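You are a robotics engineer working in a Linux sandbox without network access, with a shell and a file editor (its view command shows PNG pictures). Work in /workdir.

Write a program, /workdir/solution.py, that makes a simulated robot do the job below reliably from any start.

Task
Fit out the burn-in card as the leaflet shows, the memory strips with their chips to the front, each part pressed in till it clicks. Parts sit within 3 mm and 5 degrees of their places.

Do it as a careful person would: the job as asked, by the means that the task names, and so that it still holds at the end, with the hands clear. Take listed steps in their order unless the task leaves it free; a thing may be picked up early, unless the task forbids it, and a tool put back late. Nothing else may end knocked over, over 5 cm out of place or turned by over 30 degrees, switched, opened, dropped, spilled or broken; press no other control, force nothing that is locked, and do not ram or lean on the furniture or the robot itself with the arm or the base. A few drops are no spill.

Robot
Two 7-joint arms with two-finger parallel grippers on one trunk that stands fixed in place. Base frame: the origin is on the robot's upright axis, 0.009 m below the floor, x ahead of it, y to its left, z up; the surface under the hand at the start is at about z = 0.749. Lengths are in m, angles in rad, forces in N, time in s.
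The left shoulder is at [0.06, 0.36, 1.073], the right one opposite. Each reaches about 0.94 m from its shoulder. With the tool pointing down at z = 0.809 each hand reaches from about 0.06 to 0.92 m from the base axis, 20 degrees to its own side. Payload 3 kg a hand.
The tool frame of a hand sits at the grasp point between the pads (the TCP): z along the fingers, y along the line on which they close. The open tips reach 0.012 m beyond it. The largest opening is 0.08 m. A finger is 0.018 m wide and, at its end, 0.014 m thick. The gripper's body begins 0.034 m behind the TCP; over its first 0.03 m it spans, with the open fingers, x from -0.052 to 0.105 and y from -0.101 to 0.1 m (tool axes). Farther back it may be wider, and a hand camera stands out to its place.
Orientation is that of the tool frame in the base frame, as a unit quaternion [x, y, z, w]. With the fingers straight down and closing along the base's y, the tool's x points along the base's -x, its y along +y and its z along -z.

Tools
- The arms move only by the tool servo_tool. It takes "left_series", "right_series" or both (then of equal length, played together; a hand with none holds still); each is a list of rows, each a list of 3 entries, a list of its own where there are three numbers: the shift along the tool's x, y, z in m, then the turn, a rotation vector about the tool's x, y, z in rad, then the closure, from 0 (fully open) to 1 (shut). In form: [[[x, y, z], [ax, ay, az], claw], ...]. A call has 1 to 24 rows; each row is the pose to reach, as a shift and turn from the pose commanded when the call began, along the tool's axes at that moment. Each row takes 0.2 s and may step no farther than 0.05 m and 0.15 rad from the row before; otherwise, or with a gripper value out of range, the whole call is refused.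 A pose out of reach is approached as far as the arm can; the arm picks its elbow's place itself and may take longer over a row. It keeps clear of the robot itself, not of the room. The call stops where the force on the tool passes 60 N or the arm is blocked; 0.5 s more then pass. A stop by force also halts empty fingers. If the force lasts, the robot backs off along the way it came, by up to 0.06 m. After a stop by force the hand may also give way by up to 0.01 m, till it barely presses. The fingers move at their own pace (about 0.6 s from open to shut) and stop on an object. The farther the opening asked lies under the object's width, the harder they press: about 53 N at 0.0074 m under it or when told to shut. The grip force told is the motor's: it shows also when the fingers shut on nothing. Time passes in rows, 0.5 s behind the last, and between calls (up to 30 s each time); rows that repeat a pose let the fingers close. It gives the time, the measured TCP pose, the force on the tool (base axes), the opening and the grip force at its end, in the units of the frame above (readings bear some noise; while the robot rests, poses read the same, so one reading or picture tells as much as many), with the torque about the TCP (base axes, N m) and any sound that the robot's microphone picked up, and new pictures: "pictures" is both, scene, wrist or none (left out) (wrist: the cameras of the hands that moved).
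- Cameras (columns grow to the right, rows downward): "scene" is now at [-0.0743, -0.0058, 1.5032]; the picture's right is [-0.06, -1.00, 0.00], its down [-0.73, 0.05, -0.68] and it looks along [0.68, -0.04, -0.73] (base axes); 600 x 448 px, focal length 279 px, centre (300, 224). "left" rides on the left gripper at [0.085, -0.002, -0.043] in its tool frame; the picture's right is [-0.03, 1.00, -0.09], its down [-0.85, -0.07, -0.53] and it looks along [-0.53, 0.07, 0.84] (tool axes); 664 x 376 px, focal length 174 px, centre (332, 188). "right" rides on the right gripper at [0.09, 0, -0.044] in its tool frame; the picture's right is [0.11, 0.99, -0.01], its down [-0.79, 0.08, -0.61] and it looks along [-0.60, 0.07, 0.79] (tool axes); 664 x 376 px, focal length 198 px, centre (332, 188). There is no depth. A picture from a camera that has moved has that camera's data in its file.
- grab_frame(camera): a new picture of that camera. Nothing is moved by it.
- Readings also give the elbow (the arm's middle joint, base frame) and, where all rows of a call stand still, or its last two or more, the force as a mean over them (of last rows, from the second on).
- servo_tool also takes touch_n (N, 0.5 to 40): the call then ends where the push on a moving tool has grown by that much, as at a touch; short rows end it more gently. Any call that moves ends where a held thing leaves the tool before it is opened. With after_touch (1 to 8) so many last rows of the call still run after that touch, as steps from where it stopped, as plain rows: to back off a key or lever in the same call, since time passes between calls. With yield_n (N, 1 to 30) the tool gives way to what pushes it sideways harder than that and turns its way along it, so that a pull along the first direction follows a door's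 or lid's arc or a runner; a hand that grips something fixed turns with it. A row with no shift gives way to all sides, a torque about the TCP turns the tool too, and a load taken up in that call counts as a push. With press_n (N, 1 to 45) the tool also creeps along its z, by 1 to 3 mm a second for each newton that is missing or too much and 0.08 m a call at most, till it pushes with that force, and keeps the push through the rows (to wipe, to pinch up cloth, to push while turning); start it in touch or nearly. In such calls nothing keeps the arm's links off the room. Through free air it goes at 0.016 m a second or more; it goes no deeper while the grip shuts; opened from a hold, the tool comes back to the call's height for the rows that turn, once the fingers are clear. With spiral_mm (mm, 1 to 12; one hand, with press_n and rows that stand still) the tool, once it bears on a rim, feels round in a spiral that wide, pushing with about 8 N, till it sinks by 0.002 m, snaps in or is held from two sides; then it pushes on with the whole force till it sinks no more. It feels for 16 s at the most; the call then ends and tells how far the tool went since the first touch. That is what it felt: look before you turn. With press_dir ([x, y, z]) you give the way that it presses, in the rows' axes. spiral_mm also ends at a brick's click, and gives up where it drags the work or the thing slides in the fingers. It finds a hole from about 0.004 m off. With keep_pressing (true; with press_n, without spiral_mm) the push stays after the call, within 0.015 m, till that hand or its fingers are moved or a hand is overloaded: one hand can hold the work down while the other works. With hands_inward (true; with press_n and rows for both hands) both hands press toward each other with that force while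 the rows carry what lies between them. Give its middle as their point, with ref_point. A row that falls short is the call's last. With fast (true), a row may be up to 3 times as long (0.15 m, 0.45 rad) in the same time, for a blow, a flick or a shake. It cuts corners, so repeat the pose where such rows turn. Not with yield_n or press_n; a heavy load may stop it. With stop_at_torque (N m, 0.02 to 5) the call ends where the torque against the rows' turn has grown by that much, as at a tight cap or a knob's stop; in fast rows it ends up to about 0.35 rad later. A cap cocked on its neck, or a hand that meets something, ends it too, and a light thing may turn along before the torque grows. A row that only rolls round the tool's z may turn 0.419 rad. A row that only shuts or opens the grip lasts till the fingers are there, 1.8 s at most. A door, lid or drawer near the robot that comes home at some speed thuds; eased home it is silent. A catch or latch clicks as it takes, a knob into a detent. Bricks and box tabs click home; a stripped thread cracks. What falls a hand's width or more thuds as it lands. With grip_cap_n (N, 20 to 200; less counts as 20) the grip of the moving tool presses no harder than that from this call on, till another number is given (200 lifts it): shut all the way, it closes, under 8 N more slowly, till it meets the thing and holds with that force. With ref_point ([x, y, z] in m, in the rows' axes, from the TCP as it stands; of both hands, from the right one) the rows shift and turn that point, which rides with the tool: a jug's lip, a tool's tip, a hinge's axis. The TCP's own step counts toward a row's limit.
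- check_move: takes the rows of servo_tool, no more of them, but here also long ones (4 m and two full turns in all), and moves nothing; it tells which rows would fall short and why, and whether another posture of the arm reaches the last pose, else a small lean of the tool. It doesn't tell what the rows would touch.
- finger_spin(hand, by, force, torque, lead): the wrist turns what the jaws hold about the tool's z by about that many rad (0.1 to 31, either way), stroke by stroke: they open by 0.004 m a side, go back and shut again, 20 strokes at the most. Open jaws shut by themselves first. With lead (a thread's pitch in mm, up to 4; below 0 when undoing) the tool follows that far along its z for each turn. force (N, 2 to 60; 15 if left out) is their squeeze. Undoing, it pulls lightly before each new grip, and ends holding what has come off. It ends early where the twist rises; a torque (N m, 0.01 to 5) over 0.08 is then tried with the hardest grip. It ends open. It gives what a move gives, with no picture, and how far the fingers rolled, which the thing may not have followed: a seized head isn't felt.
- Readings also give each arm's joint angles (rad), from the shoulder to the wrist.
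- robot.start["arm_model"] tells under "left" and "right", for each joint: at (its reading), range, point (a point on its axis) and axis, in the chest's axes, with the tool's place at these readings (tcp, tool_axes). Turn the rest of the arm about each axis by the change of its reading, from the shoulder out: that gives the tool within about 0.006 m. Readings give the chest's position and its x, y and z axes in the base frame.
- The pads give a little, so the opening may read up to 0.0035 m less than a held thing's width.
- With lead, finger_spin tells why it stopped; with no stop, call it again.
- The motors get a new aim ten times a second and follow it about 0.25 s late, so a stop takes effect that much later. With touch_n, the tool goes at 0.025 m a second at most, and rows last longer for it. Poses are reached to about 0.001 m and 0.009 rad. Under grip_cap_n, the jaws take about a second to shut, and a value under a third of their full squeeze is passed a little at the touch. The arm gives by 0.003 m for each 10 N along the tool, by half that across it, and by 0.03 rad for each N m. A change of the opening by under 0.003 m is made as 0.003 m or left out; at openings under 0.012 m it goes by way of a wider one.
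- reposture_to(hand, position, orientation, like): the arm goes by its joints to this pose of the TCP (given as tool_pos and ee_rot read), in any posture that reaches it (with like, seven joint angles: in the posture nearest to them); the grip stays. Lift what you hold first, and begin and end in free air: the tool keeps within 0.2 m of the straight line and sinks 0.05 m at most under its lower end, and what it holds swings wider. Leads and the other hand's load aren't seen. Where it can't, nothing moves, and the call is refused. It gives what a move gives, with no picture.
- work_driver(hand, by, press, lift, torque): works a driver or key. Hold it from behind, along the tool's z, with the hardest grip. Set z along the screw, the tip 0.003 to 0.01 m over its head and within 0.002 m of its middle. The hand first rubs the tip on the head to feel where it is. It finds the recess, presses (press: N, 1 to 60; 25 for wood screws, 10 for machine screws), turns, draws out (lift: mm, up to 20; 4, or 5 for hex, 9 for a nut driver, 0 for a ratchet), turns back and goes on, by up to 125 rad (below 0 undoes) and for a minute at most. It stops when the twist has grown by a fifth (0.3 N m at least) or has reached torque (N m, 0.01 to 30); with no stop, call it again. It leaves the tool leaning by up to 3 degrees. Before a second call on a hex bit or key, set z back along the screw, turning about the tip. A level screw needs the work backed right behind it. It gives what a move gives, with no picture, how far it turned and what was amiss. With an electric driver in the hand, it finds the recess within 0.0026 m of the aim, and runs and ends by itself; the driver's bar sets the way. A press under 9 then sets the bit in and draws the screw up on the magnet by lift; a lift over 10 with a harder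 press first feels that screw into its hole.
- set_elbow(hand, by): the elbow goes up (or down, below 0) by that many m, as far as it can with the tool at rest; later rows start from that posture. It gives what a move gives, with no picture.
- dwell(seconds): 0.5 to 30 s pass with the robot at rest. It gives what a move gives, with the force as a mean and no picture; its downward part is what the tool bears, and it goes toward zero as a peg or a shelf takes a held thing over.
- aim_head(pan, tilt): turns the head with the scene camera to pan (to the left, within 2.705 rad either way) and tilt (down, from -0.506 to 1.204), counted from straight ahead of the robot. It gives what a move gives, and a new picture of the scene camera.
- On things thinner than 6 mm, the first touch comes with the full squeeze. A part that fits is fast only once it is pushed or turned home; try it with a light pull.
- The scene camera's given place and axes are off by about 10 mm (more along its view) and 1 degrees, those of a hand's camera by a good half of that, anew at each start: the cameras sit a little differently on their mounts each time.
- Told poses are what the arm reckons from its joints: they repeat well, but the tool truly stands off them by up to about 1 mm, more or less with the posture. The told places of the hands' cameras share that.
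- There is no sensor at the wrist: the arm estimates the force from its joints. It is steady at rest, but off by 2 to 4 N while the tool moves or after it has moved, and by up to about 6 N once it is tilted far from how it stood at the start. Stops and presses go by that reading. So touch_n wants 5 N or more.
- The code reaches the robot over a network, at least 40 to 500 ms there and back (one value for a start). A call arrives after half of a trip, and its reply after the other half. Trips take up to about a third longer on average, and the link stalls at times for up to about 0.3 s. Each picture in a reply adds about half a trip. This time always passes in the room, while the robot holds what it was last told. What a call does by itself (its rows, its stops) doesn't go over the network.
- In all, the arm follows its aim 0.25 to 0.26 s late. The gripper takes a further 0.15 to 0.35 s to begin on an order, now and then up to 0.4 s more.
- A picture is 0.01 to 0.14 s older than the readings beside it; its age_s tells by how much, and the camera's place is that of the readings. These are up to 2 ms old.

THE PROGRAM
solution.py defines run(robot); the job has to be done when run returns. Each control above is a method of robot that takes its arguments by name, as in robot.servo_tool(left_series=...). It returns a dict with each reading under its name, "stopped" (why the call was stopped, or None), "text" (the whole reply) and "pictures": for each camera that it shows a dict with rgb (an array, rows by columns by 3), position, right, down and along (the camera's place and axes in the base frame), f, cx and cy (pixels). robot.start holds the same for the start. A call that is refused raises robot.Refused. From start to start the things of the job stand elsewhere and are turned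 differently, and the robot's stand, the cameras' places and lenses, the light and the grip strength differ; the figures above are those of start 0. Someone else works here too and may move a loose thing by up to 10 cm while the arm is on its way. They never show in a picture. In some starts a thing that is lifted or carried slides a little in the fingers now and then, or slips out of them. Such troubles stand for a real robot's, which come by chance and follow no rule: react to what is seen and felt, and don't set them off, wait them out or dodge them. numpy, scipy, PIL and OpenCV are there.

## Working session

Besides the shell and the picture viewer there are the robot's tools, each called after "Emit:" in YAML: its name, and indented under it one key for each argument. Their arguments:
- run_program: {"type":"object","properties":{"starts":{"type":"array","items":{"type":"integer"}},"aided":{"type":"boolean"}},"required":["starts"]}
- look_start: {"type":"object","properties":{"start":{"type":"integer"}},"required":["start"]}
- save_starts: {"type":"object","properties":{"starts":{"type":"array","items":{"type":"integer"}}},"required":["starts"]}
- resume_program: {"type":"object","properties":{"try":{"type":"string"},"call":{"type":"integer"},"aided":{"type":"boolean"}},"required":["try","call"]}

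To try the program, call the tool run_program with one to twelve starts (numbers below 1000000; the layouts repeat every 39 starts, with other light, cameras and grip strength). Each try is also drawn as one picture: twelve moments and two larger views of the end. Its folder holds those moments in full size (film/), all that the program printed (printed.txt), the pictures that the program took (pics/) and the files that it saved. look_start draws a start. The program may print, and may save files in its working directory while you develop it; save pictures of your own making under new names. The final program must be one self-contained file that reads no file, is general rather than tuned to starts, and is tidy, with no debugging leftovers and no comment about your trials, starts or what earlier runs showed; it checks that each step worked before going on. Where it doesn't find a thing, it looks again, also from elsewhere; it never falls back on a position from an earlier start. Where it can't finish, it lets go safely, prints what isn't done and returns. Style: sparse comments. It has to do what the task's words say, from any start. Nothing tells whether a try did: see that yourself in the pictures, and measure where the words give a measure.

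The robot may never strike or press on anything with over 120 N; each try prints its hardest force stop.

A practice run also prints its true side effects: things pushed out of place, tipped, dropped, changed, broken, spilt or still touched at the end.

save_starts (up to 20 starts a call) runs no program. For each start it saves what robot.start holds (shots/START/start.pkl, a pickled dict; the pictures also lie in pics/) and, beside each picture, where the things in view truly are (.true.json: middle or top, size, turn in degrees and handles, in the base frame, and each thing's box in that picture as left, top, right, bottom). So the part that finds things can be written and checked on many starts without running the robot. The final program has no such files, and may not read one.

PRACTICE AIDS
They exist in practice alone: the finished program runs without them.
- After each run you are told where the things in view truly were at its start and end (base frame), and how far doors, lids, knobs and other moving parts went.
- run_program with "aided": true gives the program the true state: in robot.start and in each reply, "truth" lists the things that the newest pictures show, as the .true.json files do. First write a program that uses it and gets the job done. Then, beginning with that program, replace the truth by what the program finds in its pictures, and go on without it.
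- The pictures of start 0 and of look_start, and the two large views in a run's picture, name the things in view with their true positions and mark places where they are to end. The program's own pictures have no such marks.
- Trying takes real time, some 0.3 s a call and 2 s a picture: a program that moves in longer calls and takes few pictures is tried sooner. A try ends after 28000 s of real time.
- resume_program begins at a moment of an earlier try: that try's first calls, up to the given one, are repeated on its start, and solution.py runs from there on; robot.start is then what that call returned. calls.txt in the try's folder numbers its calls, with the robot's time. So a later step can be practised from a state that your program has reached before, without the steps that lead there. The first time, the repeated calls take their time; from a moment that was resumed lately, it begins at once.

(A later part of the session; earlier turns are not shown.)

```bash
cd /workdir; cat src/60_job.py | sed -n 1,520p
```

```text
# ---------------------------------------------------------------- the job

Way = namedtuple('Way', 'cost arm part grip width rough pull', defaults=(False, None))


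class Job:
    def __init__(self, robot):
        self.robot, self.reply, self.clicked, self.card_lost = robot, robot.start, False, False
        self.bench, self.random = Bench(), np.random.default_rng(0)
        self.arms = [Arm(self, 'right', -1), Arm(self, 'left', 1)]
        self.overview, self.survey_shots, self.failed, self.hints = [], [], [], {kind: [] for kind in BODY}
        self.kind = self.mouth = self.places = self.rest_force = self.trouble = None

    def note(self, reply):
        self.reply = reply
        self.clicked |= self.rest_force is not None and 'snap' in str(reply.get('heard'))
        if reply.get('heard'): log('  heard', reply.get('heard'))  #D
        for arm in self.arms:
            if arm.load and arm.is_empty:
                arm.load = None
                if not (arm.other.load or self.clicked):
                    self.places = None
                    self.hints[self.kind] += [(arm.pose @ inv(arm.grip))[:3, 3]] * 2
                    log('  lost at', arm.pose[:3, 3].round())  #D
                    arm.aim = arm.pose
                    arm.other.aim = arm.other.pose
                    raise Trouble('it slipped out of the fingers')
        return reply

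    @property
    def shape(self):
        return self.bench.shape(self.kind)

    @property
    def seats(self):
        return self.bench.seats(self.kind, self.mouth)

    @property
    def station(self):
        """The spot on the mat in front of the card over which the hands meet."""
        return apply(self.bench.card, np.array([0, -185, -BOARD * self.bench.scale]))

    def nearest_arm(self, place):
        return min(self.arms, key=lambda arm: norm(place - arm.shoulder))

    # ------------------------------------------------------------ looking

    def look_down(self):
        """Takes pictures from above everything and finds the card roughly."""
        for reach in (0, 70, -70):
            self.overview = []
            for arm in self.arms:
                for y in (400, 60):
                    arm.travel(frame([550 - y / 6 + reach, y * arm.side, 1070], tool(180, 8)))
                    self.overview += arm.shoot_pair(60)
            level = frame([650, 0, self.bench.card[2, 3]])
            card, _, likeness = max((spot_card(shot, level, 330) for shot in self.overview[2::4]), key=lambda found: found[2])
            log('card like', round(likeness, 2))  #D
            if likeness > .3:
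                return card
        raise Trouble("the card isn't in sight")

    def set_up(self):
        """Finds the card and calibrates both hand cameras on it."""
        bench = self.bench
        bench.card, bench.scale, bench.cloud = self.look_down(), .97, np.zeros((0, 3))
        bench.see(self.overview)
        for arm in self.arms:
            middle, shots = heading(bench.card[:3, 3] - arm.shoulder) + 180 - 45 * arm.side, []
            for twist, tilt, distance in CALIBRATION_VIEWS + self.random.uniform(-3, 3, CALIBRATION_VIEWS.shape):
                changes = np.array(list(itertools.product((1, .8), range(-30, 31, 10), (0, 40))))
                poses = np.array([viewpoint(bench.card[:3, 3], middle - arm.side * twist * share, tilt + lean, distance + more)
                                  for share, lean, more in changes])
                poses = poses[np.argsort(abs(changes - [1, 0, 0]) @ [60, 1, .5] + 15 * arm.strain(poses))]
                free = bench.wide.depth(apply(poses, np.vstack(hand_points(80)))).max(1) < -10
                if any(map(arm.visit, poses[free & (arm.strain(poses) < .9)][:8:2])):
                    shots.append(arm.shoot())
            if len(shots) < 7:
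                raise Trouble("the card can't be seen from enough sides")
            first = arm is self.arms[0]
            card, scale, share = calibrate(shots, bench.card, bench.scale, 4 if first else .1)
            log('cal', arm.name, len(shots), card[:3, 3], round(scale, 4), round(share, 2), arm.camera.error)  #D
            if share < .4:
                raise Trouble("the card's sockets can't be made out")
            if first:
                bench.card, bench.table = card, card[2, 3] - BOARD * scale
            bench.scale = scale
            front = apply(card, np.array([(x, y, -BOARD) for x in range(-200, 201, 20) for y in range(-220, -99, 20)]))
            arm.camera.mat = np.median(np.vstack([sample(shot.rgb, shot.project(front)[None])[0, shot.sees(front)]
                                                  for shot in shots]), 0)
            arm.offset, arm.aim = arm.offset + (bench.card - card)[:3, 3], shifted(arm.aim, (bench.card - card)[:3, 3])

    def track_card(self, shots):
        """Updates the card's pose; tells whether it was found near where it was."""
        bench = self.bench
        shape = Shape(bench.card_solids(), spacing=2.5)
        start = frame([*bench.card[:2, 3], bench.table + BOARD * bench.scale], bench.card[:3, :3])
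        fits = [fit_edges(shots, shape, start, FLAT, reaches=(8, 6, 4, 3, 2, 2, 1.5, 1.2)[skip:]) for skip in (0, 2, 4)]
        card, share = max(fits, key=lambda fit: fit[1])
        log('  track', difference(card, bench.card)[[0, 1, 2, 5]], np.round([s for _, s in fits], 2))  #D
        keep('track', shots, bench.card, card, list(bench.fitted))  #D
        self.card_lost = share < .29
        if not self.card_lost:
            bench.card = card
        return not self.card_lost

    def find_card_again(self):
        bench = self.bench
        bench.card = self.look_down()
        bench.chart()
        if not self.track_card(self.nearest_arm(bench.card[:3, 3]).look(bench.card[:3, 3], 220, 3)):
            raise Trouble("the card's sockets can't be made out")
        self.places = None

    def survey(self):
        """Maps the bench around the card."""
        bench, shots = self.bench, []
        for spot in SURVEY + self.random.uniform(-40, 40, SURVEY.shape) if self.survey_shots else SURVEY[2:-1]:
            place = apply(bench.card, np.r_[spot, -BOARD])
            shots += self.arms[int(spot[0] < 0)].look(place, 235, 1)
        for shot in self.overview:
            shot.correct(shot.camera.error)
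        bench.cloud = np.zeros((0, 3))
        bench.see(self.overview)
        bench.cloud = bench.cloud[bench.cloud[:, 2] > bench.table + 60]
        self.survey_shots, self.places = shots, {}
        for place in self.likely_places('holder')[:2]:
            holder, share = locate_holder(self.shots_of(place), bench.shape('holder'), place, bench.table)
            log('holder', holder[:3, 3], round(share, 2), len(shots))  #D
            if share > .33:
                bench.stands['holder'] = holder
                break
        bench.see(shots)
        keep('survey', shots, bench.cloud, bench.card, bench.stands, list(bench.fitted))  #D

    def likely_places(self, kind):
        bench = self.bench
        known = placed(bench.card_solids(), bench.card)
        places = likely_places(self.survey_shots[::2], kind, apply(bench.card, np.array([50, 0, -BOARD])), 500, known)
        return [place for place in places[:20] if bench.near.depth(place) < 55 and self.shots_of(place)]

    def shots_of(self, place):
        pairs = [pair for pair in zip(self.survey_shots[::2], self.survey_shots[1::2])
                 if pair[0].sees(place[None])[0] and self.bench.in_sight(place, pair[0].eye[None])[0]]
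        return sum(sorted(pairs, key=lambda pair: norm(pair[0].eye - place))[:3], ())

    def leads(self):
        """The places at which to look for the part, the likeliest first."""
        bench, kind = self.bench, self.kind
        if self.places is None:
            self.survey()
        if kind not in self.places:
            places = self.likely_places(kind)[:6] + [place for place in bench.lumps() if kind == 'sink' and self.shots_of(place)]
            if kind != 'strip':
                scene = Shape(bench.known(), spacing=4)
                fits = [locate(self.shots_of(place), self.shape, place, bench.table, scene) for place in places]
                log('leads', [(T[:2, 3].round().tolist(), round(float(share), 2)) for T, share in fits])  #D
                places = [np.r_[T[:2, 3], max(apply(T, self.shape.corners)[:, 2].min(), bench.table + 5)]
                          for T, share in sorted(fits, key=lambda fit: -fit[1]) if share > .3]
            self.places[kind] = [tuple(place) for place in places[:5]]
        self.places[kind][:0] = [(x, y, 5 + bench.exact.depth(np.array([x, y, 0]))) for x, y, _ in self.hints[kind]]
        self.hints[kind] = []
        return self.places[kind]

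    def sightings(self, leads):
        """Looks closely at the leads; yields each with the poses of the parts found there."""
        bench, kind = self.bench, self.kind
        for lead in list(leads):
            place = np.array(lead)
            shots = self.nearest_arm(place).look(place + (20 if kind == 'strip' else 5) * Z, 150, 3)
            if len(shots) < 4:
                continue
            bench.see(shots)
            keep('look', shots, kind, place, bench.table, bench.known())  #D
            poses = self.strips(shots, place) if kind == 'strip' else self.loose_part(shots, place)
            if poses:
                yield lead, poses
            else:
                self.places[kind].remove(lead)

    def loose_part(self, shots, place, racked=()):
        """The part's pose in a list, which is empty if it doesn't fit the shots or another kind fits them better."""
        bench, scene = self.bench, Shape(self.bench.known(racked), spacing=4)
        T, share = locate(shots, self.shape, place, bench.table, scene)
        log('  locate', T[:3, 3], round(share, 2), off(self, T))  #D
        if share < .5 or bench.is_fitted(T):
            return []
        for kind in BODY.keys() - {self.kind, 'strip'} if share < .7 and self.kind != 'strip' else ():
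            rival, rival_share = locate(shots, bench.shape(kind), place, bench.table, scene)
            if rival_share > share and norm((rival - T)[:3, 3]) < 18:
                log('  rather', kind, round(rival_share, 2))  #D
                return []
        return [T]

    def strips(self, shots, place):
        """The poses of the strips near the place, in their rack or astray."""
        bench, upright = self.bench, self.upright_strips(shots, place)
        racked = list(filter(bench.is_racked, upright))
        for stray in self.loose_part(shots, place, racked) if len(racked + bench.fitted) < len(RACK_SLOTS) else ():
            return [stray] + [T for T in upright if norm((apply(inv(stray) @ T, 15 * Z) - 15 * Z)[1:]) > 6]
        return upright

    def upright_strips(self, shots, place):
        """Also finds the rack in which they stand."""
        bench = self.bench
        strips = [T for T in standing_strips(shots, place, bench.table, bench.scale) if not bench.is_fitted(T)]
        if not strips:
            return []
        middle, across = np.mean(strips, 0)[:3, 3], .75 * strips[0][:3, 1]
        arm = self.nearest_arm(middle)
        shots = [arm.shoot() for _ in arm.views(middle, 150, (Z + across, Z - across))] + shots[2::2]
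        keep('strips', shots, strips)  #D
        fits = refine_strips(shots, self.shape, strips, bench.table + RACKED * bench.scale)
        for (T, share), S in zip(fits, strips): log('  strip', difference(inv(S) @ T, np.eye(4)).round(1), round(share, 2), off(self, T))  #D
        rack, share = locate_rack(shots, bench.shape('rack'), [T for T, _ in fits], bench.table, bench.scale)
        log('  rack', rack[:2, 3], round(share, 2))  #D
        if share > .42:
            bench.stands['rack'] = rack
        return [T for T, share in fits if share > (.25 if bench.is_racked(T) else .4)]

    # ------------------------------------------------------------ planning

    def pose_costs(self, poses, gap):
        """For each arm, the costs of bringing its hand to the poses."""
        strains = {arm: arm.strain(np.array([poses, shifted(poses, 50 * Z), poses @ frame(-45 * Z)])).max(0) for arm in self.arms}
        costs = np.full(len(poses), np.inf)
        k = np.flatnonzero((np.minimum(*strains.values()) < 1) & (poses[:, 2, 2] < -.55))
        costs[k] = self.bench.crowding(poses[k], gap)
        return {arm: np.where(strain < 1, costs + 2 * strain ** 2, np.inf) for arm, strain in strains.items()}

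    def seat_costs(self, grips, width):
        """For each arm, the costs of pressing the part in with the grips, either way round."""
        costs = [self.pose_costs(seat @ grips, width + SLACK) for seat in self.seats]
        return {arm: np.array([cost[arm] for cost in costs]) for arm in self.arms}

    def weigh_seating(self, limit=5.5):
        """Works out for each arm what each grip would cost at the socket, and the grips to take a part over with."""
        self.seating, self.takers = [], {arm: [] for arm in self.arms}
        for width, grips, weak, awkward in grips_of(self.kind, self.bench.scale):
            k = np.flatnonzero(awkward < limit)
            self.seating.append({arm: np.full(len(grips), np.inf) for arm in self.arms})
            for arm, costs in self.seat_costs(grips[k], width).items():
                self.seating[-1][arm][k] = costs = costs.min(0) + awkward[k] + weak[k]
                self.takers[arm] += [(costs[i], width, grips[k[i]]) for i in np.argsort(costs)[:250] if costs[i] < 8]
        for takers in self.takers.values():
            takers.sort(key=lambda taker: taker[0])

    def pick_costs(self, poses, width):
        """For each arm, the costs of gripping in the poses; one like an earlier attempt costs more."""
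        raised = shifted(poses, .8 * Z)
        extra = 6 * (1 + poses[:, 2, 2]) + self.bench.tightness(raised, width + SLACK)
        for failed in self.failed:
            likeness = abs(poses[:, :3, 1] @ failed[:3, 1]) * (poses[:, :3, 2] @ failed[:3, 2])
            extra = extra + 3 * likeness ** 8 * np.exp(-norm((poses - failed)[:, :3, 3], axis=1) / 15)
        return [(arm, costs + extra) for arm, costs in self.pose_costs(raised, width + SLACK).items()]

    def handing_costs(self, giver, grips, width):
        takers = self.takers[giver.other]
        costs, choices = best_takers(grips, width, takers, .8)
        axes = facing(grips[:, :3, 2], np.array([takers[k][2][:3, 2] for k in choices]), giver.side)
        return HANDOVER + costs + np.minimum(giver.strain(frame(self.station + 70 * Z, axes) @ grips), 1.5) ** 2

    def ways_to_pick(self, T):
        """The ways to pick up the part at T, with the cost of what has to follow."""
        ways = []
        for (width, grips, weak, _), seating in zip(grips_of(self.kind, self.bench.scale), self.seating):
            for arm, costs in self.pick_costs(T @ grips, width):
                costs = costs + weak
                k = np.flatnonzero(costs < min(costs) + 6)
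                onward = np.minimum(seating[arm][k], DETOUR)
                if len(k) and self.takers[arm.other] and min(costs[k] + onward) > min(costs) + HANDOVER:
                    onward = np.minimum(onward, self.handing_costs(arm, grips[k], width))
                ways += [Way(cost, arm, T, grip, width) for cost, grip in zip(costs[k] + onward, grips[k])]
        if all(way.cost > DETOUR + 2 for way in ways):
            ways += self.rough_ways(T)
        if all(way.cost > DRAG for way in ways):
            ways += self.dragging_ways(T)
        return [way for way in ways if way.cost < 40]

    def rough_ways(self, T):
        ways = []
        for width, poses in rough_grips(self.shape, T):
            for arm, costs in self.pick_costs(poses, width):
                aside = norm(apply(inv(T) @ poses, 7 * Z[None])[:, 0] / [25 if self.kind == 'strip' else 6, 6, 6], axis=1)
                costs = costs + DETOUR + width / 12 + aside
                ways += [Way(cost, arm, T, grip, width, True) for cost, grip in zip(costs, inv(T) @ poses) if cost < 30]
        return ways

    def dragging_ways(self, T):
        (poses, aside), ways = touches(self.shape, T), []
        for snag, pull in self.bench.ways_out(self.shape, T) if len(poses) else ():
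            later = [self.pose_costs(shifted(poses, share * pull + .8 * Z), 0) for share in (.35, .7, 1)]
            for arm, costs in self.pick_costs(poses, -SLACK):
                costs = costs + DRAG + snag + 3 * aside + np.max([each[arm] for each in later], 0)
                ways += [Way(cost, arm, T, grip, 0, True, pull) for cost, grip in zip(costs, inv(T) @ poses)]
        return ways

    def taker_for(self, giver, suits, room):
        """The cost, width and grip with which the other hand can best take the part over, if there is one."""
        takers = [taker for taker in self.takers[giver.other] if suits(taker[2])]
        costs, choices = best_takers(giver.grip[None], giver.gap + 1, takers, room)
        return (costs[0], *takers[choices[0]][1:]) if costs[0] < np.inf else None

    def meeting(self, giver):
        """A low, free pose of the part for handing it over, and the other hand's grip on it."""
        taker, options = giver.other, []
        leans = np.array(list(itertools.product((-15, 0, 15), (-30, -15, 0, 15), (-30, 0, 30))))
        shifts = np.array(list(itertools.product((-35, 0, 25, 70), range(-120, 121, 60), (55, 70, 90, 125))))
        extra = np.add.outer(norm(shifts[:, :2], axis=1) / 400 + shifts[:, 2] / 50, norm(leans, axis=1) / 100).ravel()
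        offers = [self.taker_for(giver, lambda grip: grip[:3, 1] @ axis > .9, -.4) for axis in (X, Y, Z, -X, -Y, -Z)]
        for cost, _, grip in filter(None, offers):
            axes = facing(giver.grip[:3, 2], grip[:3, 2], giver.side)
            poses = frame(self.station + shifts[:, None], turn(leans) @ axes).reshape(-1, 4, 4)
            strain = np.max([giver.strain(poses @ giver.grip), *map(taker.strain, [poses @ grip, *taker.approach(poses @ grip)])], 0)
            options += [(strain[k] + extra[k] + cost / 3, poses[k], grip) for k in np.flatnonzero(strain < .9)]
        options.sort(key=lambda option: option[0])
        free = ((T, grip) for _, T, grip in options[:100] + options[100:2000:10]
                if self.bench.crowding(np.array([T @ giver.grip, T @ grip, *taker.approach(T @ grip)]), 50).max() < .3)
        for T, grip in itertools.islice(free, 0, 40, 4):
            if giver.reaches(T @ giver.grip) and taker.reaches(T @ grip):
                log('  meeting', (T[:3, 3] - self.station).round(), [o and round(float(o[0]), 1) for o in offers], grip[:3, 3], grip[:3, 2])  #D
                return T, grip
        log('  offers', [o and round(float(o[0]), 1) for o in offers], len(options))  #D
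        raise Trouble("it can't be fitted as it is held")

    # ------------------------------------------------------------ handling

    def pick(self, lead, poses):
        """Takes up one of the parts at the poses, if there is a way; gives the arm that holds it."""
        bench, shape = self.bench, self.shape
        solids, margin, ways = [apply(T, shape.corners) for T in poses], 12 if self.kind == 'strip' else 5, []
        for T, solid in zip(poses, solids):
            bench.chart(solids, margin, [other for other in solids if other is not solid])
            ways += self.ways_to_pick(T)
        ways.sort(key=lambda way: way.cost + 25 * bench.is_racked(way.part))
        bench.chart()
        way = next((way for way in ways[:5] + ways[5:100:5] if way.arm.reaches(way.part @ way.grip)), None)
        if not way:
            log('  no way', len(ways), ways[:1] and ways[0][0])  #D
            return None
        log('  pick', way.arm.name, round(way.cost, 1), 'rough' * way.rough, way.pull if way.pull is not None else '', 'w', round(way.width), 'tilt', round(norm(way.arm.coordinates(way.part @ way.grip)[3:6])), 'grip', way.grip[:3, 3], off(self, way.part))  #D
        self.failed.append(way.part @ way.grip)
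        if way.pull is not None:
            self.drag(way)
            raise Trouble('it had to be drawn into the open first')
        self.take(way)
        self.places[self.kind].sort(key=lambda other: other == lead and len(poses) == 1)
        bench.cloud = bench.beside([apply(way.part, shape.corners)], margin)
        bench.chart()
        if way.rough:
            raise Trouble('it has to be laid in the open first')
        return way.arm

    def come_near(self, way, gap):
        """Brings the hand close to the part and checks that it is still there; gives its pose and the shot."""
        way.arm.jaws = gap
        way.arm.travel(way.part @ way.grip @ frame(-45 * Z))
        shot = way.arm.shoot()
        seen, share = fit_edges([shot], self.shape, way.part, (1, 1, .3, .01, .01, 1), reaches=(3, 2, 1.5, 1.2))
        log('  confirm', difference(seen, way.part)[[0, 1, 2, 5]], round(share, 2))  #D
        keep('confirm', [shot], self.kind, way.part)  #D
        if share < (.2 if self.kind == 'strip' else .3):
            raise Trouble('it was moved')
        return way.part if self.kind == 'strip' else seen, shot

    def drag(self, way):
        arm, (T, _) = way.arm, self.come_near(way, 0)
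        self.hints[self.kind].append(T[:3, 3] + way.pull * .8)
        arm.go(shifted(T @ way.grip, 18 * Z), 10)
        if arm.feel(-24 * Z, 1.5) < 11:
            start = shifted(arm.aim, -3 * Z)
            log('  drag', (arm.aim - T @ way.grip)[2, 3], arm.read('ft_force'))  #D
            arm.play([start] * 2 + arm.line(start, shifted(start, way.pull), 3))
            log('  dragged', (arm.aim - arm.pose)[:3, 3], arm.read('ft_force'))  #D
        arm.go(shifted(arm.aim, 30 * Z), 8)

    def take(self, way):
        """Grips the part and lifts it free of any stand."""
        arm, grip, width = way.arm, way.grip, way.width
        T, shot = self.come_near(way, width + SLACK)
        above, goal = arm.aim, T @ grip
        arm.go(goal @ frame(-45 * Z))
        grounded = self.bench.exact.depth(apply(goal, hand_points(round(width))[0])).max() > -1.6
        left = arm.feel(goal[:3, 2] * 30, 4)
        left = left + 15 if left else arm.feel(goal[:3, 2] * (15 + 3 * grounded), 1.5) - 3 * grounded
        log('  down', grounded, round(left, 1), arm.read('ft_force'))  #D
        if left > 2.5:
            arm.go(above, 8)
            raise Trouble('something is in the way of the fingers')
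        if left:
            arm.go(shifted(arm.aim, (max((arm.pose - arm.aim)[2, 3], 0) + .6) * Z))
        arm.close_on(self.shape, T, width, width if way.rough else 4)
        if T[2, 2] < .95 or apply(T, self.shape.corners)[:, 2].min() < self.bench.table + 2.5:
            return arm.go(shifted(arm.aim, 22 * Z), 4)
        arm.wiggle_up()
        arm.go(above, 8)
        after = arm.shoot(); keep('lift', [shot, after], self.kind); log('  change', round(change(shot, after), 4))  #D
        if change(shot, after) > .02:  #D
        #F if change(shot, arm.shoot()) > .02:
            arm.go(shifted(goal, 18 * Z), 8)
            arm.feel(-18 * Z, 3)
            arm.let_go()
            raise Trouble('its holder came along with it')

    def inspect(self, arm):
        """Shows the part to the other hand's camera to learn how it sits in the fingers."""
        viewer, shots = arm.other, []
        holding = frame(self.station + 120 * Z, tool(-90 * arm.side, 70))
        middle = inv(arm.grip)[:3, 3] * [1, 1, 0]
        eye = apply(holding, np.array([115, 0, 70] if self.kind == 'strip' else [78, 0, 56]))
        view = viewpoint(eye, 90 * arm.side, 60, 0)
        outside = shifted(view, [0, 120 * viewer.side, 30])
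        for roll in (-30, 45, 120, 190):
            pose = holding @ frame(R=turn(Z * roll * arm.side)) @ frame(-middle)
            if shots:
                arm.play(arm.line(arm.aim, pose) + [pose])
            else:
                viewer.park()
                arm.play(arm.route(pose))
                viewer.jaws = 80
                viewer.play(viewer.route(outside) + viewer.line(outside, view) + [view])
            shots.append(viewer.shoot_other())
        viewer.go(outside)
        keep('held', shots, self.kind, inv(arm.grip))  #D
        T, share = locate_held(shots, self.shape, inv(arm.grip) @ BOTH_WAYS[:2 if self.kind == 'strip' else 1], .5, 48)
        log('  held', arm.name, difference(T, inv(arm.grip)).round(1), round(share, 2), off(self, arm.pose @ T))  #D
        if share < .4:
            raise Trouble("it can't be made out in the fingers")
        arm.grip = inv(T)

    def hand_over(self, giver):
        """Has the other hand look at the part and take it over if it can; gives the arm that then holds it."""
        taker, shots = giver.other, []
        T, planned = self.meeting(giver)
        giver.travel(T @ giver.grip)
        taker.jaws, views = 50, taker.approach(T @ planned)
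        taker.travel(views[0], together=True)
        for view in views:
            taker.go(view)
            shots.append(taker.shoot_other())
        keep('offer', shots, self.kind, inv(giver.grip))  #D
        slid, turned = (locate_held(shots, self.shape, [inv(giver.grip)], .01, play) for play in (0, 48))
        T, share = turned if turned[1] > slid[1] + .2 else slid
        log('  offer', giver.name, difference(T, inv(giver.grip)).round(1), round(share, 2), off(self, giver.pose @ T))  #D
        if share < .45:
            taker.go(views[0])
            self.inspect(giver)
            return giver
        giver.grip, T = centred(inv(T)), giver.pose @ T
        offer = self.taker_for(giver, lambda grip: norm(difference(grip, planned)[3:]) < 22, -.9)
        if not offer:
            taker.go(views[0])
            return giver
        _, width, grip = offer
        log('  taker', round(_, 1), 'w', round(width), grip[:3, 3], grip[:3, 2])  #D
        taker.jaws = width + SLACK
        taker.go(T @ grip @ frame(-35 * Z))
        taker.go(T @ grip @ frame(-18 * Z), 9)
        if taker.feel(taker.aim[:3, 2] * 18, 3) > 1.5:
            taker.go(T @ grip @ frame(-45 * Z), 8)
            raise Trouble('the hands are in the way of each other')
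        taker.close_on(self.shape, T, width)
        giver.let_go()
        return taker

    def put_down(self, arm):
        """Lays the part on a free spot that both hands reach."""
        bench, shape = self.bench, arm.load
        spots = self.station + list(itertools.product(range(-80, 21, 20), range(-160, 161, 20), [0]))
        room = cv2.distanceTransform((bench.near.heights < bench.table).astype(np.uint8), cv2.DIST_L2, 3) * AREA[2]
        spot = spots[np.argmax(np.minimum(room[bench.near.cells(spots)], 85) - norm(spots - self.station, axis=1) / 10)]
        turns = np.array([tool(azimuth, tilt) for azimuth in range(0, 360, 30) for tilt in range(-30, 51, 2)])
        parts = frame(spot, turns @ arm.grip[:3, :3].T)
        parts = shifted(parts, np.outer(bench.table - apply(parts, shape.corners)[..., 2].min(1), Z))
        poses = parts @ arm.grip
        tips = apply(poses, hand_points(round(arm.gap))[0])[..., 2].min(1)
        costs = self.pose_costs(shifted(poses, np.outer(np.maximum(bench.table - tips, 0), Z)), arm.gap + SLACK)[arm]
        costs += [norm(difference(levelled(shape, T), T)) / 3 for T in parts]
        arm.travel(shifted(poses[costs.argmin()], 25 * Z))
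        arm.feel(-30 * Z, 1.5)
        arm.let_go()
        self.hints[self.kind].append(spot)

    def hover(self, arm, way):
        """Brings the part close over its socket, looking where the card now is; tells whether it got there."""
        plunge, shots, self.rest_force = PLUNGE[self.kind] * self.bench.scale, [], None
        arm.travel(shifted(self.seats[way] @ arm.grip, (plunge + 50) * Z))
        for height in (12, 5):
            shots.append(arm.shoot())
            if not self.track_card(shots):
                raise Trouble('the card was moved')
            goal = shifted(self.seats[way] @ arm.grip, (plunge + height) * Z)
            drop = (goal - arm.aim)[:3, 3] * Z
            if norm(difference(shifted(arm.aim, drop), goal)) > 1.5:
                arm.go(shifted(goal, -drop), 12)
            if arm.feel(drop, 4) > 2:
                arm.go(shifted(arm.aim, 20 * Z), 5)
                return False
        return True

    def insert(self, arm, way):
        """Feels the part into its socket and presses it; tells whether it may be let go there."""
        home, plunge, rim = self.seats[way] @ arm.grip, PLUNGE[self.kind] * self.bench.scale, 0
        self.clicked, self.rest_force = False, arm.read('ft_force')
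        # A strip's slot has a wide, tight funnel: it wants a push, not a search.
        for k, offset in enumerate(SEARCH[:1] if self.kind == 'strip' else SEARCH):
            if k:
                arm.go(shifted(arm.aim, 4 * Z))
            arm.go(shifted(home, self.bench.card[:3, :3] @ [*offset, max(plunge, rim - 1) + 4]), 4)
            arm.feel((home - arm.aim)[2, 3] * Z, 1)
            log('  touch', offset, difference(arm.pose, home).round(1), arm.read('ft_force') - self.rest_force, off(self, arm.pose @ inv(arm.grip)))  #D
            height = (arm.pose - home)[2, 3]
            entered, rim = self.clicked or height < max(plunge - 1.6, rim - 2.8), max(rim, height)
            if entered or height > plunge + 7:
                break
        if height < plunge + 7:
            self.press(arm, home, np.inf if entered else max(plunge + .3, height - 2.5))
            log('  pressed', self.clicked, difference(arm.pose, home).round(1))  #D
```

```bash
cd /workdir; cat src/60_job.py | sed -n 520,700p; cat src/50_arm.py
```

```text
            log('  pressed', self.clicked, difference(arm.pose, home).round(1))  #D
        return self.clicked or entered or arm.feel(25 * Z, 2, 12) > 15

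    def press(self, arm, home, rim):
        """Pushes straight down, harder step by step till it clicks, but only gently while it is higher than the rim."""
        for force in (12, 20, 28, 36, 43, 48, 50):
            height = (arm.pose - home)[2, 3]
            if self.clicked or height < -2.5 or (force > 20 and height > rim):
                break
            missing = force * Z - (arm.read('ft_force') - self.rest_force)
            outward = unit((arm.aim[:3, 3] - arm.shoulder) * [1, 1, 0])
            goal = shifted(arm.aim, -missing * [.12, .12, .5] - .1 * missing[2] * outward)
            stopped = arm.play(arm.line(arm.aim, goal, 1.5) + [goal] * 2)
            log('   push', (arm.pose - arm.aim)[:3, 3].round(1), (arm.read('ft_force') - self.rest_force).round(), round((arm.pose - home)[2, 3], 1))  #D
            if stopped:
                break
        arm.play(arm.line(arm.aim, frame(arm.pose[:3, 3], arm.aim[:3, :3]), 4))

    def press_with_fingertips(self, arm):
        poses = self.seats[0] @ frame((self.shape.corners[:, 2].max() + 12) * Z, np.array([tool(90), tool(-90)]))
        home = poses[arm.strain(poses).argmin()]
        arm.travel(shifted(home, 25 * Z))
        arm.set_jaws(0, grip_cap_n=20)
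        self.rest_force = arm.read('ft_force')
        arm.feel(-26 * Z, 1.5)
        log('  fingertips', (arm.pose - home)[2, 3])  #D
        if (arm.pose - home)[2, 3] < PLUNGE[self.kind]:
            self.press(arm, home, PLUNGE[self.kind] - 1)
        arm.go(shifted(home, 25 * Z), 8)

    def seat(self, arm):
        """Brings the held part into its socket, by way of the other hand if need be, and presses it home."""
        balked = 0
        for _ in range(6):
            _, awkward = hold_costs([arm.grip], np.array(BODY[self.kind]) * self.bench.scale / 2)
            costs = self.seat_costs(shifted(arm.grip, .7 * Z)[None], arm.gap - 2)[arm][:, 0] + awkward
            log('  seat cost', costs)  #D
            way = next((way for way in np.argsort(costs) if costs[way] < 10 and arm.reaches(self.seats[way] @ arm.grip)), None)
            if way is None:
                arm = self.hand_over(arm)
                continue
            if self.hover(arm, way) and self.insert(arm, way):
                arm.let_go()
                return arm
            balked += 1
            if balked == 3:
                self.hints[self.kind].append(self.seats[0][:3, 3])
                break
            self.inspect(arm)
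        raise Trouble("it doesn't go into its socket")

    def will_be_barred(self, T):
        """Tells whether the fitted strips would leave hardly a way to the part at T."""
        bench = self.bench
        bench.chart([apply(T, self.shape.corners)], 5, [apply(bench.seats(kind, mouth)[0], bench.shape(kind).corners)
                                                        for kind, mouths in STEPS[:2] for mouth in mouths])
        ways = self.rough_ways(T)
        bench.chart()
        log('  barred?', len(ways))  #D
        return len(ways) < 60

    def bring_forward(self):
        """Lays in the open any part of the kind that is on the card, or behind it where it couldn't be got at later."""
        bench, hinted = self.bench, len(self.hints[self.kind])
        leads = [lead for k, lead in enumerate(self.leads())
                 if k < hinted or (abs(apply(inv(bench.card), np.array(lead)) - [0, 130, 0]) < [190, 50, 50]).all()]
        self.weigh_seating(0)
        for lead, (T,) in self.sightings(leads):
            if (bench.is_on_card(T) or self.will_be_barred(T)) and self.pick(lead, [T]):
                self.free_hands()

    def fit(self):
        """One go at fetching a part and fitting it."""
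        bench, self.clicked, self.rest_force = self.bench, False, None
        if self.card_lost:
            self.find_card_again()
        leads = self.leads()
        self.weigh_seating()
        arm = next(filter(None, itertools.starmap(self.pick, self.sightings(leads))), None)
        if not arm:
            self.places = None
            raise Trouble("it wasn't found where a hand can take it")
        arm = self.seat(arm)
        keep('seated', [arm.shoot()], self.kind, self.seats[0])  #D
        if not self.clicked:
            self.press_with_fingertips(arm)
        if not self.clicked:
            self.hints[self.kind].append(self.seats[0][:3, 3])
            raise Trouble("it doesn't click in")
        bench.fitted.append((self.kind, inv(bench.card) @ self.seats[0]))
        bench.chart()
        self.failed = []
        log('  fitted', off(self, self.seats[0]))  #D

    def free_hands(self):
        for arm in self.arms:
            if arm.load and arm.is_empty:
                arm.load = self.places = None
        for arm in self.arms:
            if arm.load and arm.other.load:
                arm.let_go()
            elif arm.load:
                self.put_down(arm)

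    def stand_clear(self):
        for arm in self.arms:
            arm.park()

    def persist(self, step, attempts):
        for _ in range(attempts):
            log(self.kind, self.mouth, 't', self.reply['time_s'])  #D
            try:
                self.free_hands()
                step()
                return True
            except (Trouble, self.robot.Refused) as trouble:
                log('TROUBLE', trouble)  #D
                self.trouble = trouble
        return False


CALIBRATION_VIEWS = np.array([(-130, 25, 195), (-130, -15, 215), (-45, -25, 215), (-45, 5, 330), (-45, 20, 150),
                              (40, -22, 215), (40, 22, 150), (130, 35, 300), (130, 35, 160), (130, 5, 195)])
SURVEY = np.array([(230, -320), (40, -320), (60, -190), (240, -190), (420, -160), (400, 110), (230, -30), (230, 130),
                   (60, 130), (-110, 130), (-290, 90), (-280, -110), (-110, -190), (-170, -320)])
SEARCH = [(0, 0), (0, -1.2), (0, 1.2), (1.2, 0), (-1.2, 0), (0, 0)]
HANDOVER, DETOUR, DRAG = 3, 11, 17
ATTEMPTS = 12
ATTEMPTS = 6  #D


def run(robot):
    job = Job(robot)
    sockets = [(kind, mouth) for kind, mouths in STEPS for mouth in mouths]
    if job.persist(job.set_up, 3):
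        for job.kind, (job.mouth, *_) in STEPS[1:]:
            job.persist(job.bring_forward, 5)
        for job.kind, job.mouth in sockets:
            if job.kind in SKIP: continue  #D
            if not job.persist(job.fit, ATTEMPTS):
                job.failed, FAILS[:] = [], FAILS + [1]  #D
                if len(FAILS) < 2: continue  #D
                break
    left = [kind for kind, _ in sockets[len(job.bench.fitted):]]
    left = []  #D
    if left:
        print(f'Stopped, since {job.trouble}. Not fitted: {", ".join(left)}.')
    job.persist(job.stand_clear, 3)


# ---------------------------------------------------------------- the arms

class Arm:
    def __init__(self, job, name, side):
        self.job, self.name, self.side = job, name, side
        self.shoulder = np.array([60, 360 * side, 1073])
        self.camera, self.offset = Camera(), np.zeros(3)
        self.aim, self.jaws = self.pose, 80
        self.load = self.grip = None

    def read(self, what):
        return np.array(self.job.reply[f'{self.name}_{what}'])

    @property
    def other(self):
        return next(arm for arm in self.job.arms if arm is not self)

    @property
    def home(self):
        """Where the hand waits: aside, or low over the mat while it holds something."""
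        return frame(self.job.station + 110 * Z if self.load else [490, 500 * self.side, 960], tool(180, 20))

    @property
    def pose(self):
        return frame(self.read('tool_pos') * 1000 + self.offset, Rotation.from_quat(self.read('ee_rot')).as_matrix())

    @property
    def gap(self):
        return float(self.read('opening')) * 1000

    @property
    def is_empty(self):
        return self.gap < .35

    @property
    def elbow_swing(self):
        return abs(np.degrees(self.read('joint angles')[2]))

    @property
    def carried(self):
        return [apply(inv(self.grip), self.load.corners)] if self.load else []

    def posture(self, T):
        """With the elbow up: the wrist's distance from the shoulder, its bend and twist, and the forearm's roll."""
        z = T[..., :3, 2]
        back = T[..., :3, 3] - 207 * z - self.shoulder
        out = unit(back * [1, 1, 0])
        for _ in range(4):
            wrist = back - 88 * out
            stretch, ahead = norm(wrist, axis=-1, keepdims=True), unit(wrist * [1, 1, 0])
            dip = np.arccos(np.minimum((stretch ** 2 + 47624) / (786 * stretch), 1)) + .21 - np.arcsin(unit(wrist)[..., 2:])
            forearm = ahead * np.cos(dip) - Z * np.sin(dip)
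            hinge = unit(np.cross(forearm, z) + .06 * np.cross(Z, ahead))
            out = unit(np.cross(z, hinge))
        twist = wrap(45 - self.side * angle(out, -T[..., :3, 0], z))
        return stretch[..., 0], angle(forearm, z, hinge), twist, angle(np.cross(Z, ahead), hinge, forearm)

    def strain(self, T):
        """0 for an easy pose, over 1 for one that is likely out of reach."""
        stretch, bend, twist, roll = self.posture(T)
        x, y, _ = np.moveaxis(T[..., :3, 3] - 207 * T[..., :3, 2], -1, 0)
        return np.max([0 * bend, (stretch - 670) / 42, (360 - stretch) / 90, (abs(twist) - 120) / 36, (45 - bend) / 33,
                       (abs(roll) - 100) / 35, (330 - x) / 70, (-self.side * y - 130) / 100], 0)

    def coordinates(self, T):
        """Place, lean and azimuth of a tool pose, the azimuth counted the way that the wrist winds."""
        lean, like, twist = swing(-Z, T[:3, 2]), T, self.posture(T)[2]
        if norm(difference(T, self.aim)[3:]) < 10:
            like, twist = self.aim, np.degrees(self.read('joint angles')[6]) + 45
        rough = heading(like[:3, 3] - 200 * like[:3, 2] - self.shoulder) + 180 + self.side * (twist - 45)
        return np.r_[T[:3, 3], lean, rough + wrap(heading(turn(-lean) @ T[:3, 0]) - rough)]

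    def line(self, start, goal, step=40):
        a = self.coordinates(start)
        d = self.coordinates(goal) - a
        count = int(max(norm(d[:3]) / step, (norm(d[3:6]) + abs(d[6])) / 7.5)) + 1
        return [frame(c[:3], turn(c[3:6]) @ tool(c[6])) for c in a + np.outer(np.arange(1, count + 1) / count, d)]

    def route(self, goal):
        """Up, across at a height that clears everything, and down."""
        fingers, body = hand_points(round(self.gap))
        points = np.vstack([fingers[::5], body] + ([skin(self.carried, 8)] if self.load else []))
        level = min(self.aim[2, 3], goal[2, 3])
        while True:
            start, end = (shifted(T, max(level - T[2, 3], 0) * Z) for T in (self.aim, goal))
            depth = self.job.bench.wide.depth(apply(np.array(self.line(start, end, 15)), points)).max() + 8
            if depth < 0 or level > 1080:
                return self.line(self.aim, start) + self.line(start, end) + [end] + self.line(end, goal, 25) + [goal]
            level += depth + 3

    def rows(self, poses):
        rows, v = [], np.zeros(3)
        for D in inv(self.aim) @ np.array(poses):
            short = turn_of(D[:3, :3])
            v = min(short, short - 360 * unit(short), key=lambda w: norm(w - v))
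            rows.append([(D[:3, 3] / 1000).tolist(), np.radians(v).tolist(), float(1 - self.jaws / 80)])
        return {f'{self.name}_series': rows}

    def reaches(self, goal):
        path = self.line(self.aim, goal)
        path = path[::-1][::len(path) // 6 + 1][::-1]
        text = self.job.robot.check_move(**self.rows(path + [goal]))['text']
        if 'other arm' in text and (self.other.load or self.other.park()):
            return bool(self.other.load) or self.reaches(goal)
        if 'short by' in text: log('check', len(path) + 1, np.round(self.posture(goal)), text[:130])  #D
        if 'short by' in text and ('another posture' in text or '(row 1:' in text) and self.park():
            return self.reaches(goal)
        return 'short by' not in text

    def play(self, poses, **options):
        """Follows the poses; tells whether the move ended early."""
        for k in range(0, len(poses), 24):
            chunk = poses[k:k + 24]
            reply = self.job.note(self.job.robot.servo_tool(**self.rows(chunk), **options))
            early = bool(reply['stopped']) or 'out of reach' in reply['text']
            if early and not ('touch_n' in options and 'as much as' in str(reply['stopped'])): log('!', self.name, chunk[-1][:3, 3].round(), str(reply['stopped'])[:200], [l[:200] for l in reply['text'].split('\n') if 'out of reach' in l])  #D
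            self.aim = self.pose if early else chunk[-1]
            if early:
                return True
        return False

    def go(self, goal, step=40):
        if self.play(self.line(self.aim, goal, step) + [goal]) and not self.is_at(goal):
            raise Trouble('the arm was held up')

    def is_at(self, goal):
        return norm(difference(self.pose, goal)) < 3

    def travel(self, goal, together=False):
        if not together:
            self.other.park()
        for attempt in range(4):
            if attempt == 2:
                self.park()
            self.play(self.route(goal))
            if self.is_at(goal):
                return
            self.aim = self.pose
        raise Trouble('the arm was held up')

    def park(self):
        """Gets out of the way and brings the elbow back up; tells whether that took a move."""
        if self.is_at(self.home):
            return False
        if self.load:
            self.other.park()
        if self.play(self.route(self.home)):
            self.play(self.route(self.home))
        if self.elbow_swing > 30 or not self.is_at(self.home):
            with contextlib.suppress(self.job.robot.Refused):
                log('  reposture', self.name, self.read('joint angles'))  #D
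                self.job.note(self.job.robot.reposture_to(
                    hand=self.name, position=((self.home[:3, 3] - self.offset) / 1000).tolist(),
                    orientation=Rotation.from_matrix(self.home[:3, :3]).as_quat().tolist(),
                    like=[-.3, .1, 0, 2.3, 0, 1.15, -.2]))
                log('   ->', self.read('joint angles'))  #D
                self.aim = self.pose
        return self.is_at(self.home)

    def visit(self, goal):
        """Goes to a viewpoint if that is in reach; tells whether it got about there."""
        if self.reaches(goal):
            self.other.park()
            self.play(self.route(goal))
        return norm(difference(self.pose, goal)) < 5

    def approach(self, goal):
        """Viewpoints on the way in to the other hand."""
        aside = (goal[..., :3, :3] @ EYE) * X
        return [shifted(goal, x * unit(aside) - .5 * aside + [0, 75 * self.side, 5]) for x in (-60, 60)] + [goal @ frame(-45 * Z)]

    def feel(self, way, step, force=7):
        """Shifts the tool till it meets something; gives the way that is left."""
        goal, rest = shifted(self.aim, way), self.read('ft_force')
        for _ in range(4):
            if not self.play(self.line(self.aim, goal, step), touch_n=force):
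                return 0.
            left = (goal - self.pose)[:3, 3] @ unit(way)
            if norm(difference(self.pose, shifted(goal, -left * unit(way)))) < 2:
                self.aim = shifted(goal, -left * unit(way))
            if (rest - self.read('ft_force')) @ unit(way) > force / 2:
                break
        return left

    def set_jaws(self, gap, **options):
        self.jaws = gap
        self.play([self.aim] * 2, **options)

    def close_on(self, shape, T, width, leeway=4):
        """Grips the part at T; a strip is held only lightly by its edges."""
        edgewise = self.job.kind == 'strip' and abs(self.aim[:3, 1] @ T[:3, 2]) > .7
        self.set_jaws(0, grip_cap_n=20 if edgewise else 200)
        log('  closed', round(width, 1), round(self.gap, 1), self.read('grasp_force'), self.read('ft_force'))  #D
        if self.is_empty or not width - leeway < self.gap < width + 2:
            self.let_go(width + SLACK)
            raise Trouble('the fingers missed it')
        self.load, self.grip = shape, centred(inv(T) @ self.pose)
        if width < 3 and self.gap < .6 * width:  # only the strip's board is between the pads
            self.grip = shifted(self.grip, .7 * Y)

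    def wiggle_up(self):
        sway = np.outer(np.resize((.7, .7, -.7, -.7), 16), self.aim[:3, 1])
        self.play([*shifted(self.aim, sway + np.outer(.75 * np.arange(1, 17), Z)), shifted(self.aim, 16 * Z)])

    def let_go(self, gap=None):
        self.load = None
        self.set_jaws(gap or min(self.gap + SLACK - .5, 80))
        self.go(self.aim @ frame(-40 * Z), 10)

    def shoot(self, base=np.eye(4)):
        picture = self.job.robot.grab_frame(camera=self.name)['pictures'][self.name]
        shot, solids = Shot(picture, self.camera, base @ frame(self.offset)), hand_solids(self.gap)
        return shot.without([apply(base @ self.pose, points) for points in solids[:1] + solids[-4:] + self.carried])

    def shoot_other(self):
        """A shot of what the other hand holds, in that hand's frame."""
        shot, gap = self.shoot(inv(self.other.pose)), self.other.gap
        return shot.without([solid for solid in hand_solids(gap)[-4:] if shot.eye[1] * np.sign(solid[0, 1]) > gap / 2])

    def shoot_pair(self, baseline):
        first = self.shoot()
        self.play(self.aim @ frame(np.outer((.5, 1, 1), Y * baseline)))
        second = self.shoot()
        return [first, second] if norm(second.eye - first.eye) > .7 * baseline else []

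    def views(self, place, distance, wanted, baseline=0):
        """Brings the camera to free viewpoints of the place, one for each wanted direction; None is any new one."""
        bench, random = self.job.bench, self.job.random
        choices = itertools.product(np.arange(0, 360, 20) + random.uniform(0, 20), (-15, 0, 15, 30, 45), (-22, 0, 14, 26), (1, 1.3))
        choices = np.array(list(choices))
        poses = np.array([viewpoint(place, azimuth, tilt, distance * far, down) for azimuth, tilt, down, far in choices])
        eyes = apply(poses, EYE[None])[:, 0]
        sights, strain = unit(eyes - place), np.maximum(self.strain(poses), self.strain(poses @ frame(Y * baseline)))
        costs = strain / 3 + abs(choices[:, 1]) / 250 + abs(choices[:, 2]) / 130 + choices[:, 3] + abs(self.posture(poses)[2]) / 900
        points = np.vstack([each[::3] for each in hand_points(80)])
        points = np.vstack([points, points + Y * baseline])
        k = np.flatnonzero((strain < .9) & (sights[:, 2] > .62) & bench.in_sight(place, eyes) & (poses[:, 2, 3] > bench.table + 55))
        k, done = k[bench.wide.depth(apply(poses[k], points)).max(1) < -8], []
        while len(k) and len(done) < len(wanted):
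            if wanted[len(done)] is None:
                gain = np.min([np.minimum(norm(sights[k] - sight, axis=1) - .4 * n, .6) for n, sight in enumerate(done)], 0)
            else:
                gain = -np.maximum(norm(sights[k] - unit(wanted[len(done)]), axis=1), .15)
            best = k[np.argmax(2 * gain - costs[k])]
            k = k[k != best]
            if self.visit(poses[best]):
                if self.jaws < 80 and not self.load:
                    self.set_jaws(80)
                done.append(sights[best])
                yield

    def look(self, place, distance, count):
        if self.elbow_swing > 60:
            self.park()
        baseline = distance / 5.8
        wanted = [Z, None, None][:count]
        return [shot for _ in self.views(place, distance, wanted, baseline) for shot in self.shoot_pair(baseline)]


EYE = np.array([87., 0, -43])


def viewpoint(target, azimuth, tilt, distance, down=0):
    """The tool pose from which the hand's camera has the target that many degrees below its middle."""
    R, slant = tool(azimuth, tilt), np.radians(34 + down)
    return frame(target - R @ (EYE + distance * np.array([-np.sin(slant), 0, np.cos(slant)])), R)


def centred(grip):
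    """The grip as it is once the fingers have squared and centred the part."""
    axis = np.round(grip[:3, 1])
    if abs(grip[:3, 1]).max() < .97:
        return grip
    return nudged(grip, np.r_[-axis * (grip[:3, 3] @ axis), swing(grip[:3, 1], axis)])
```

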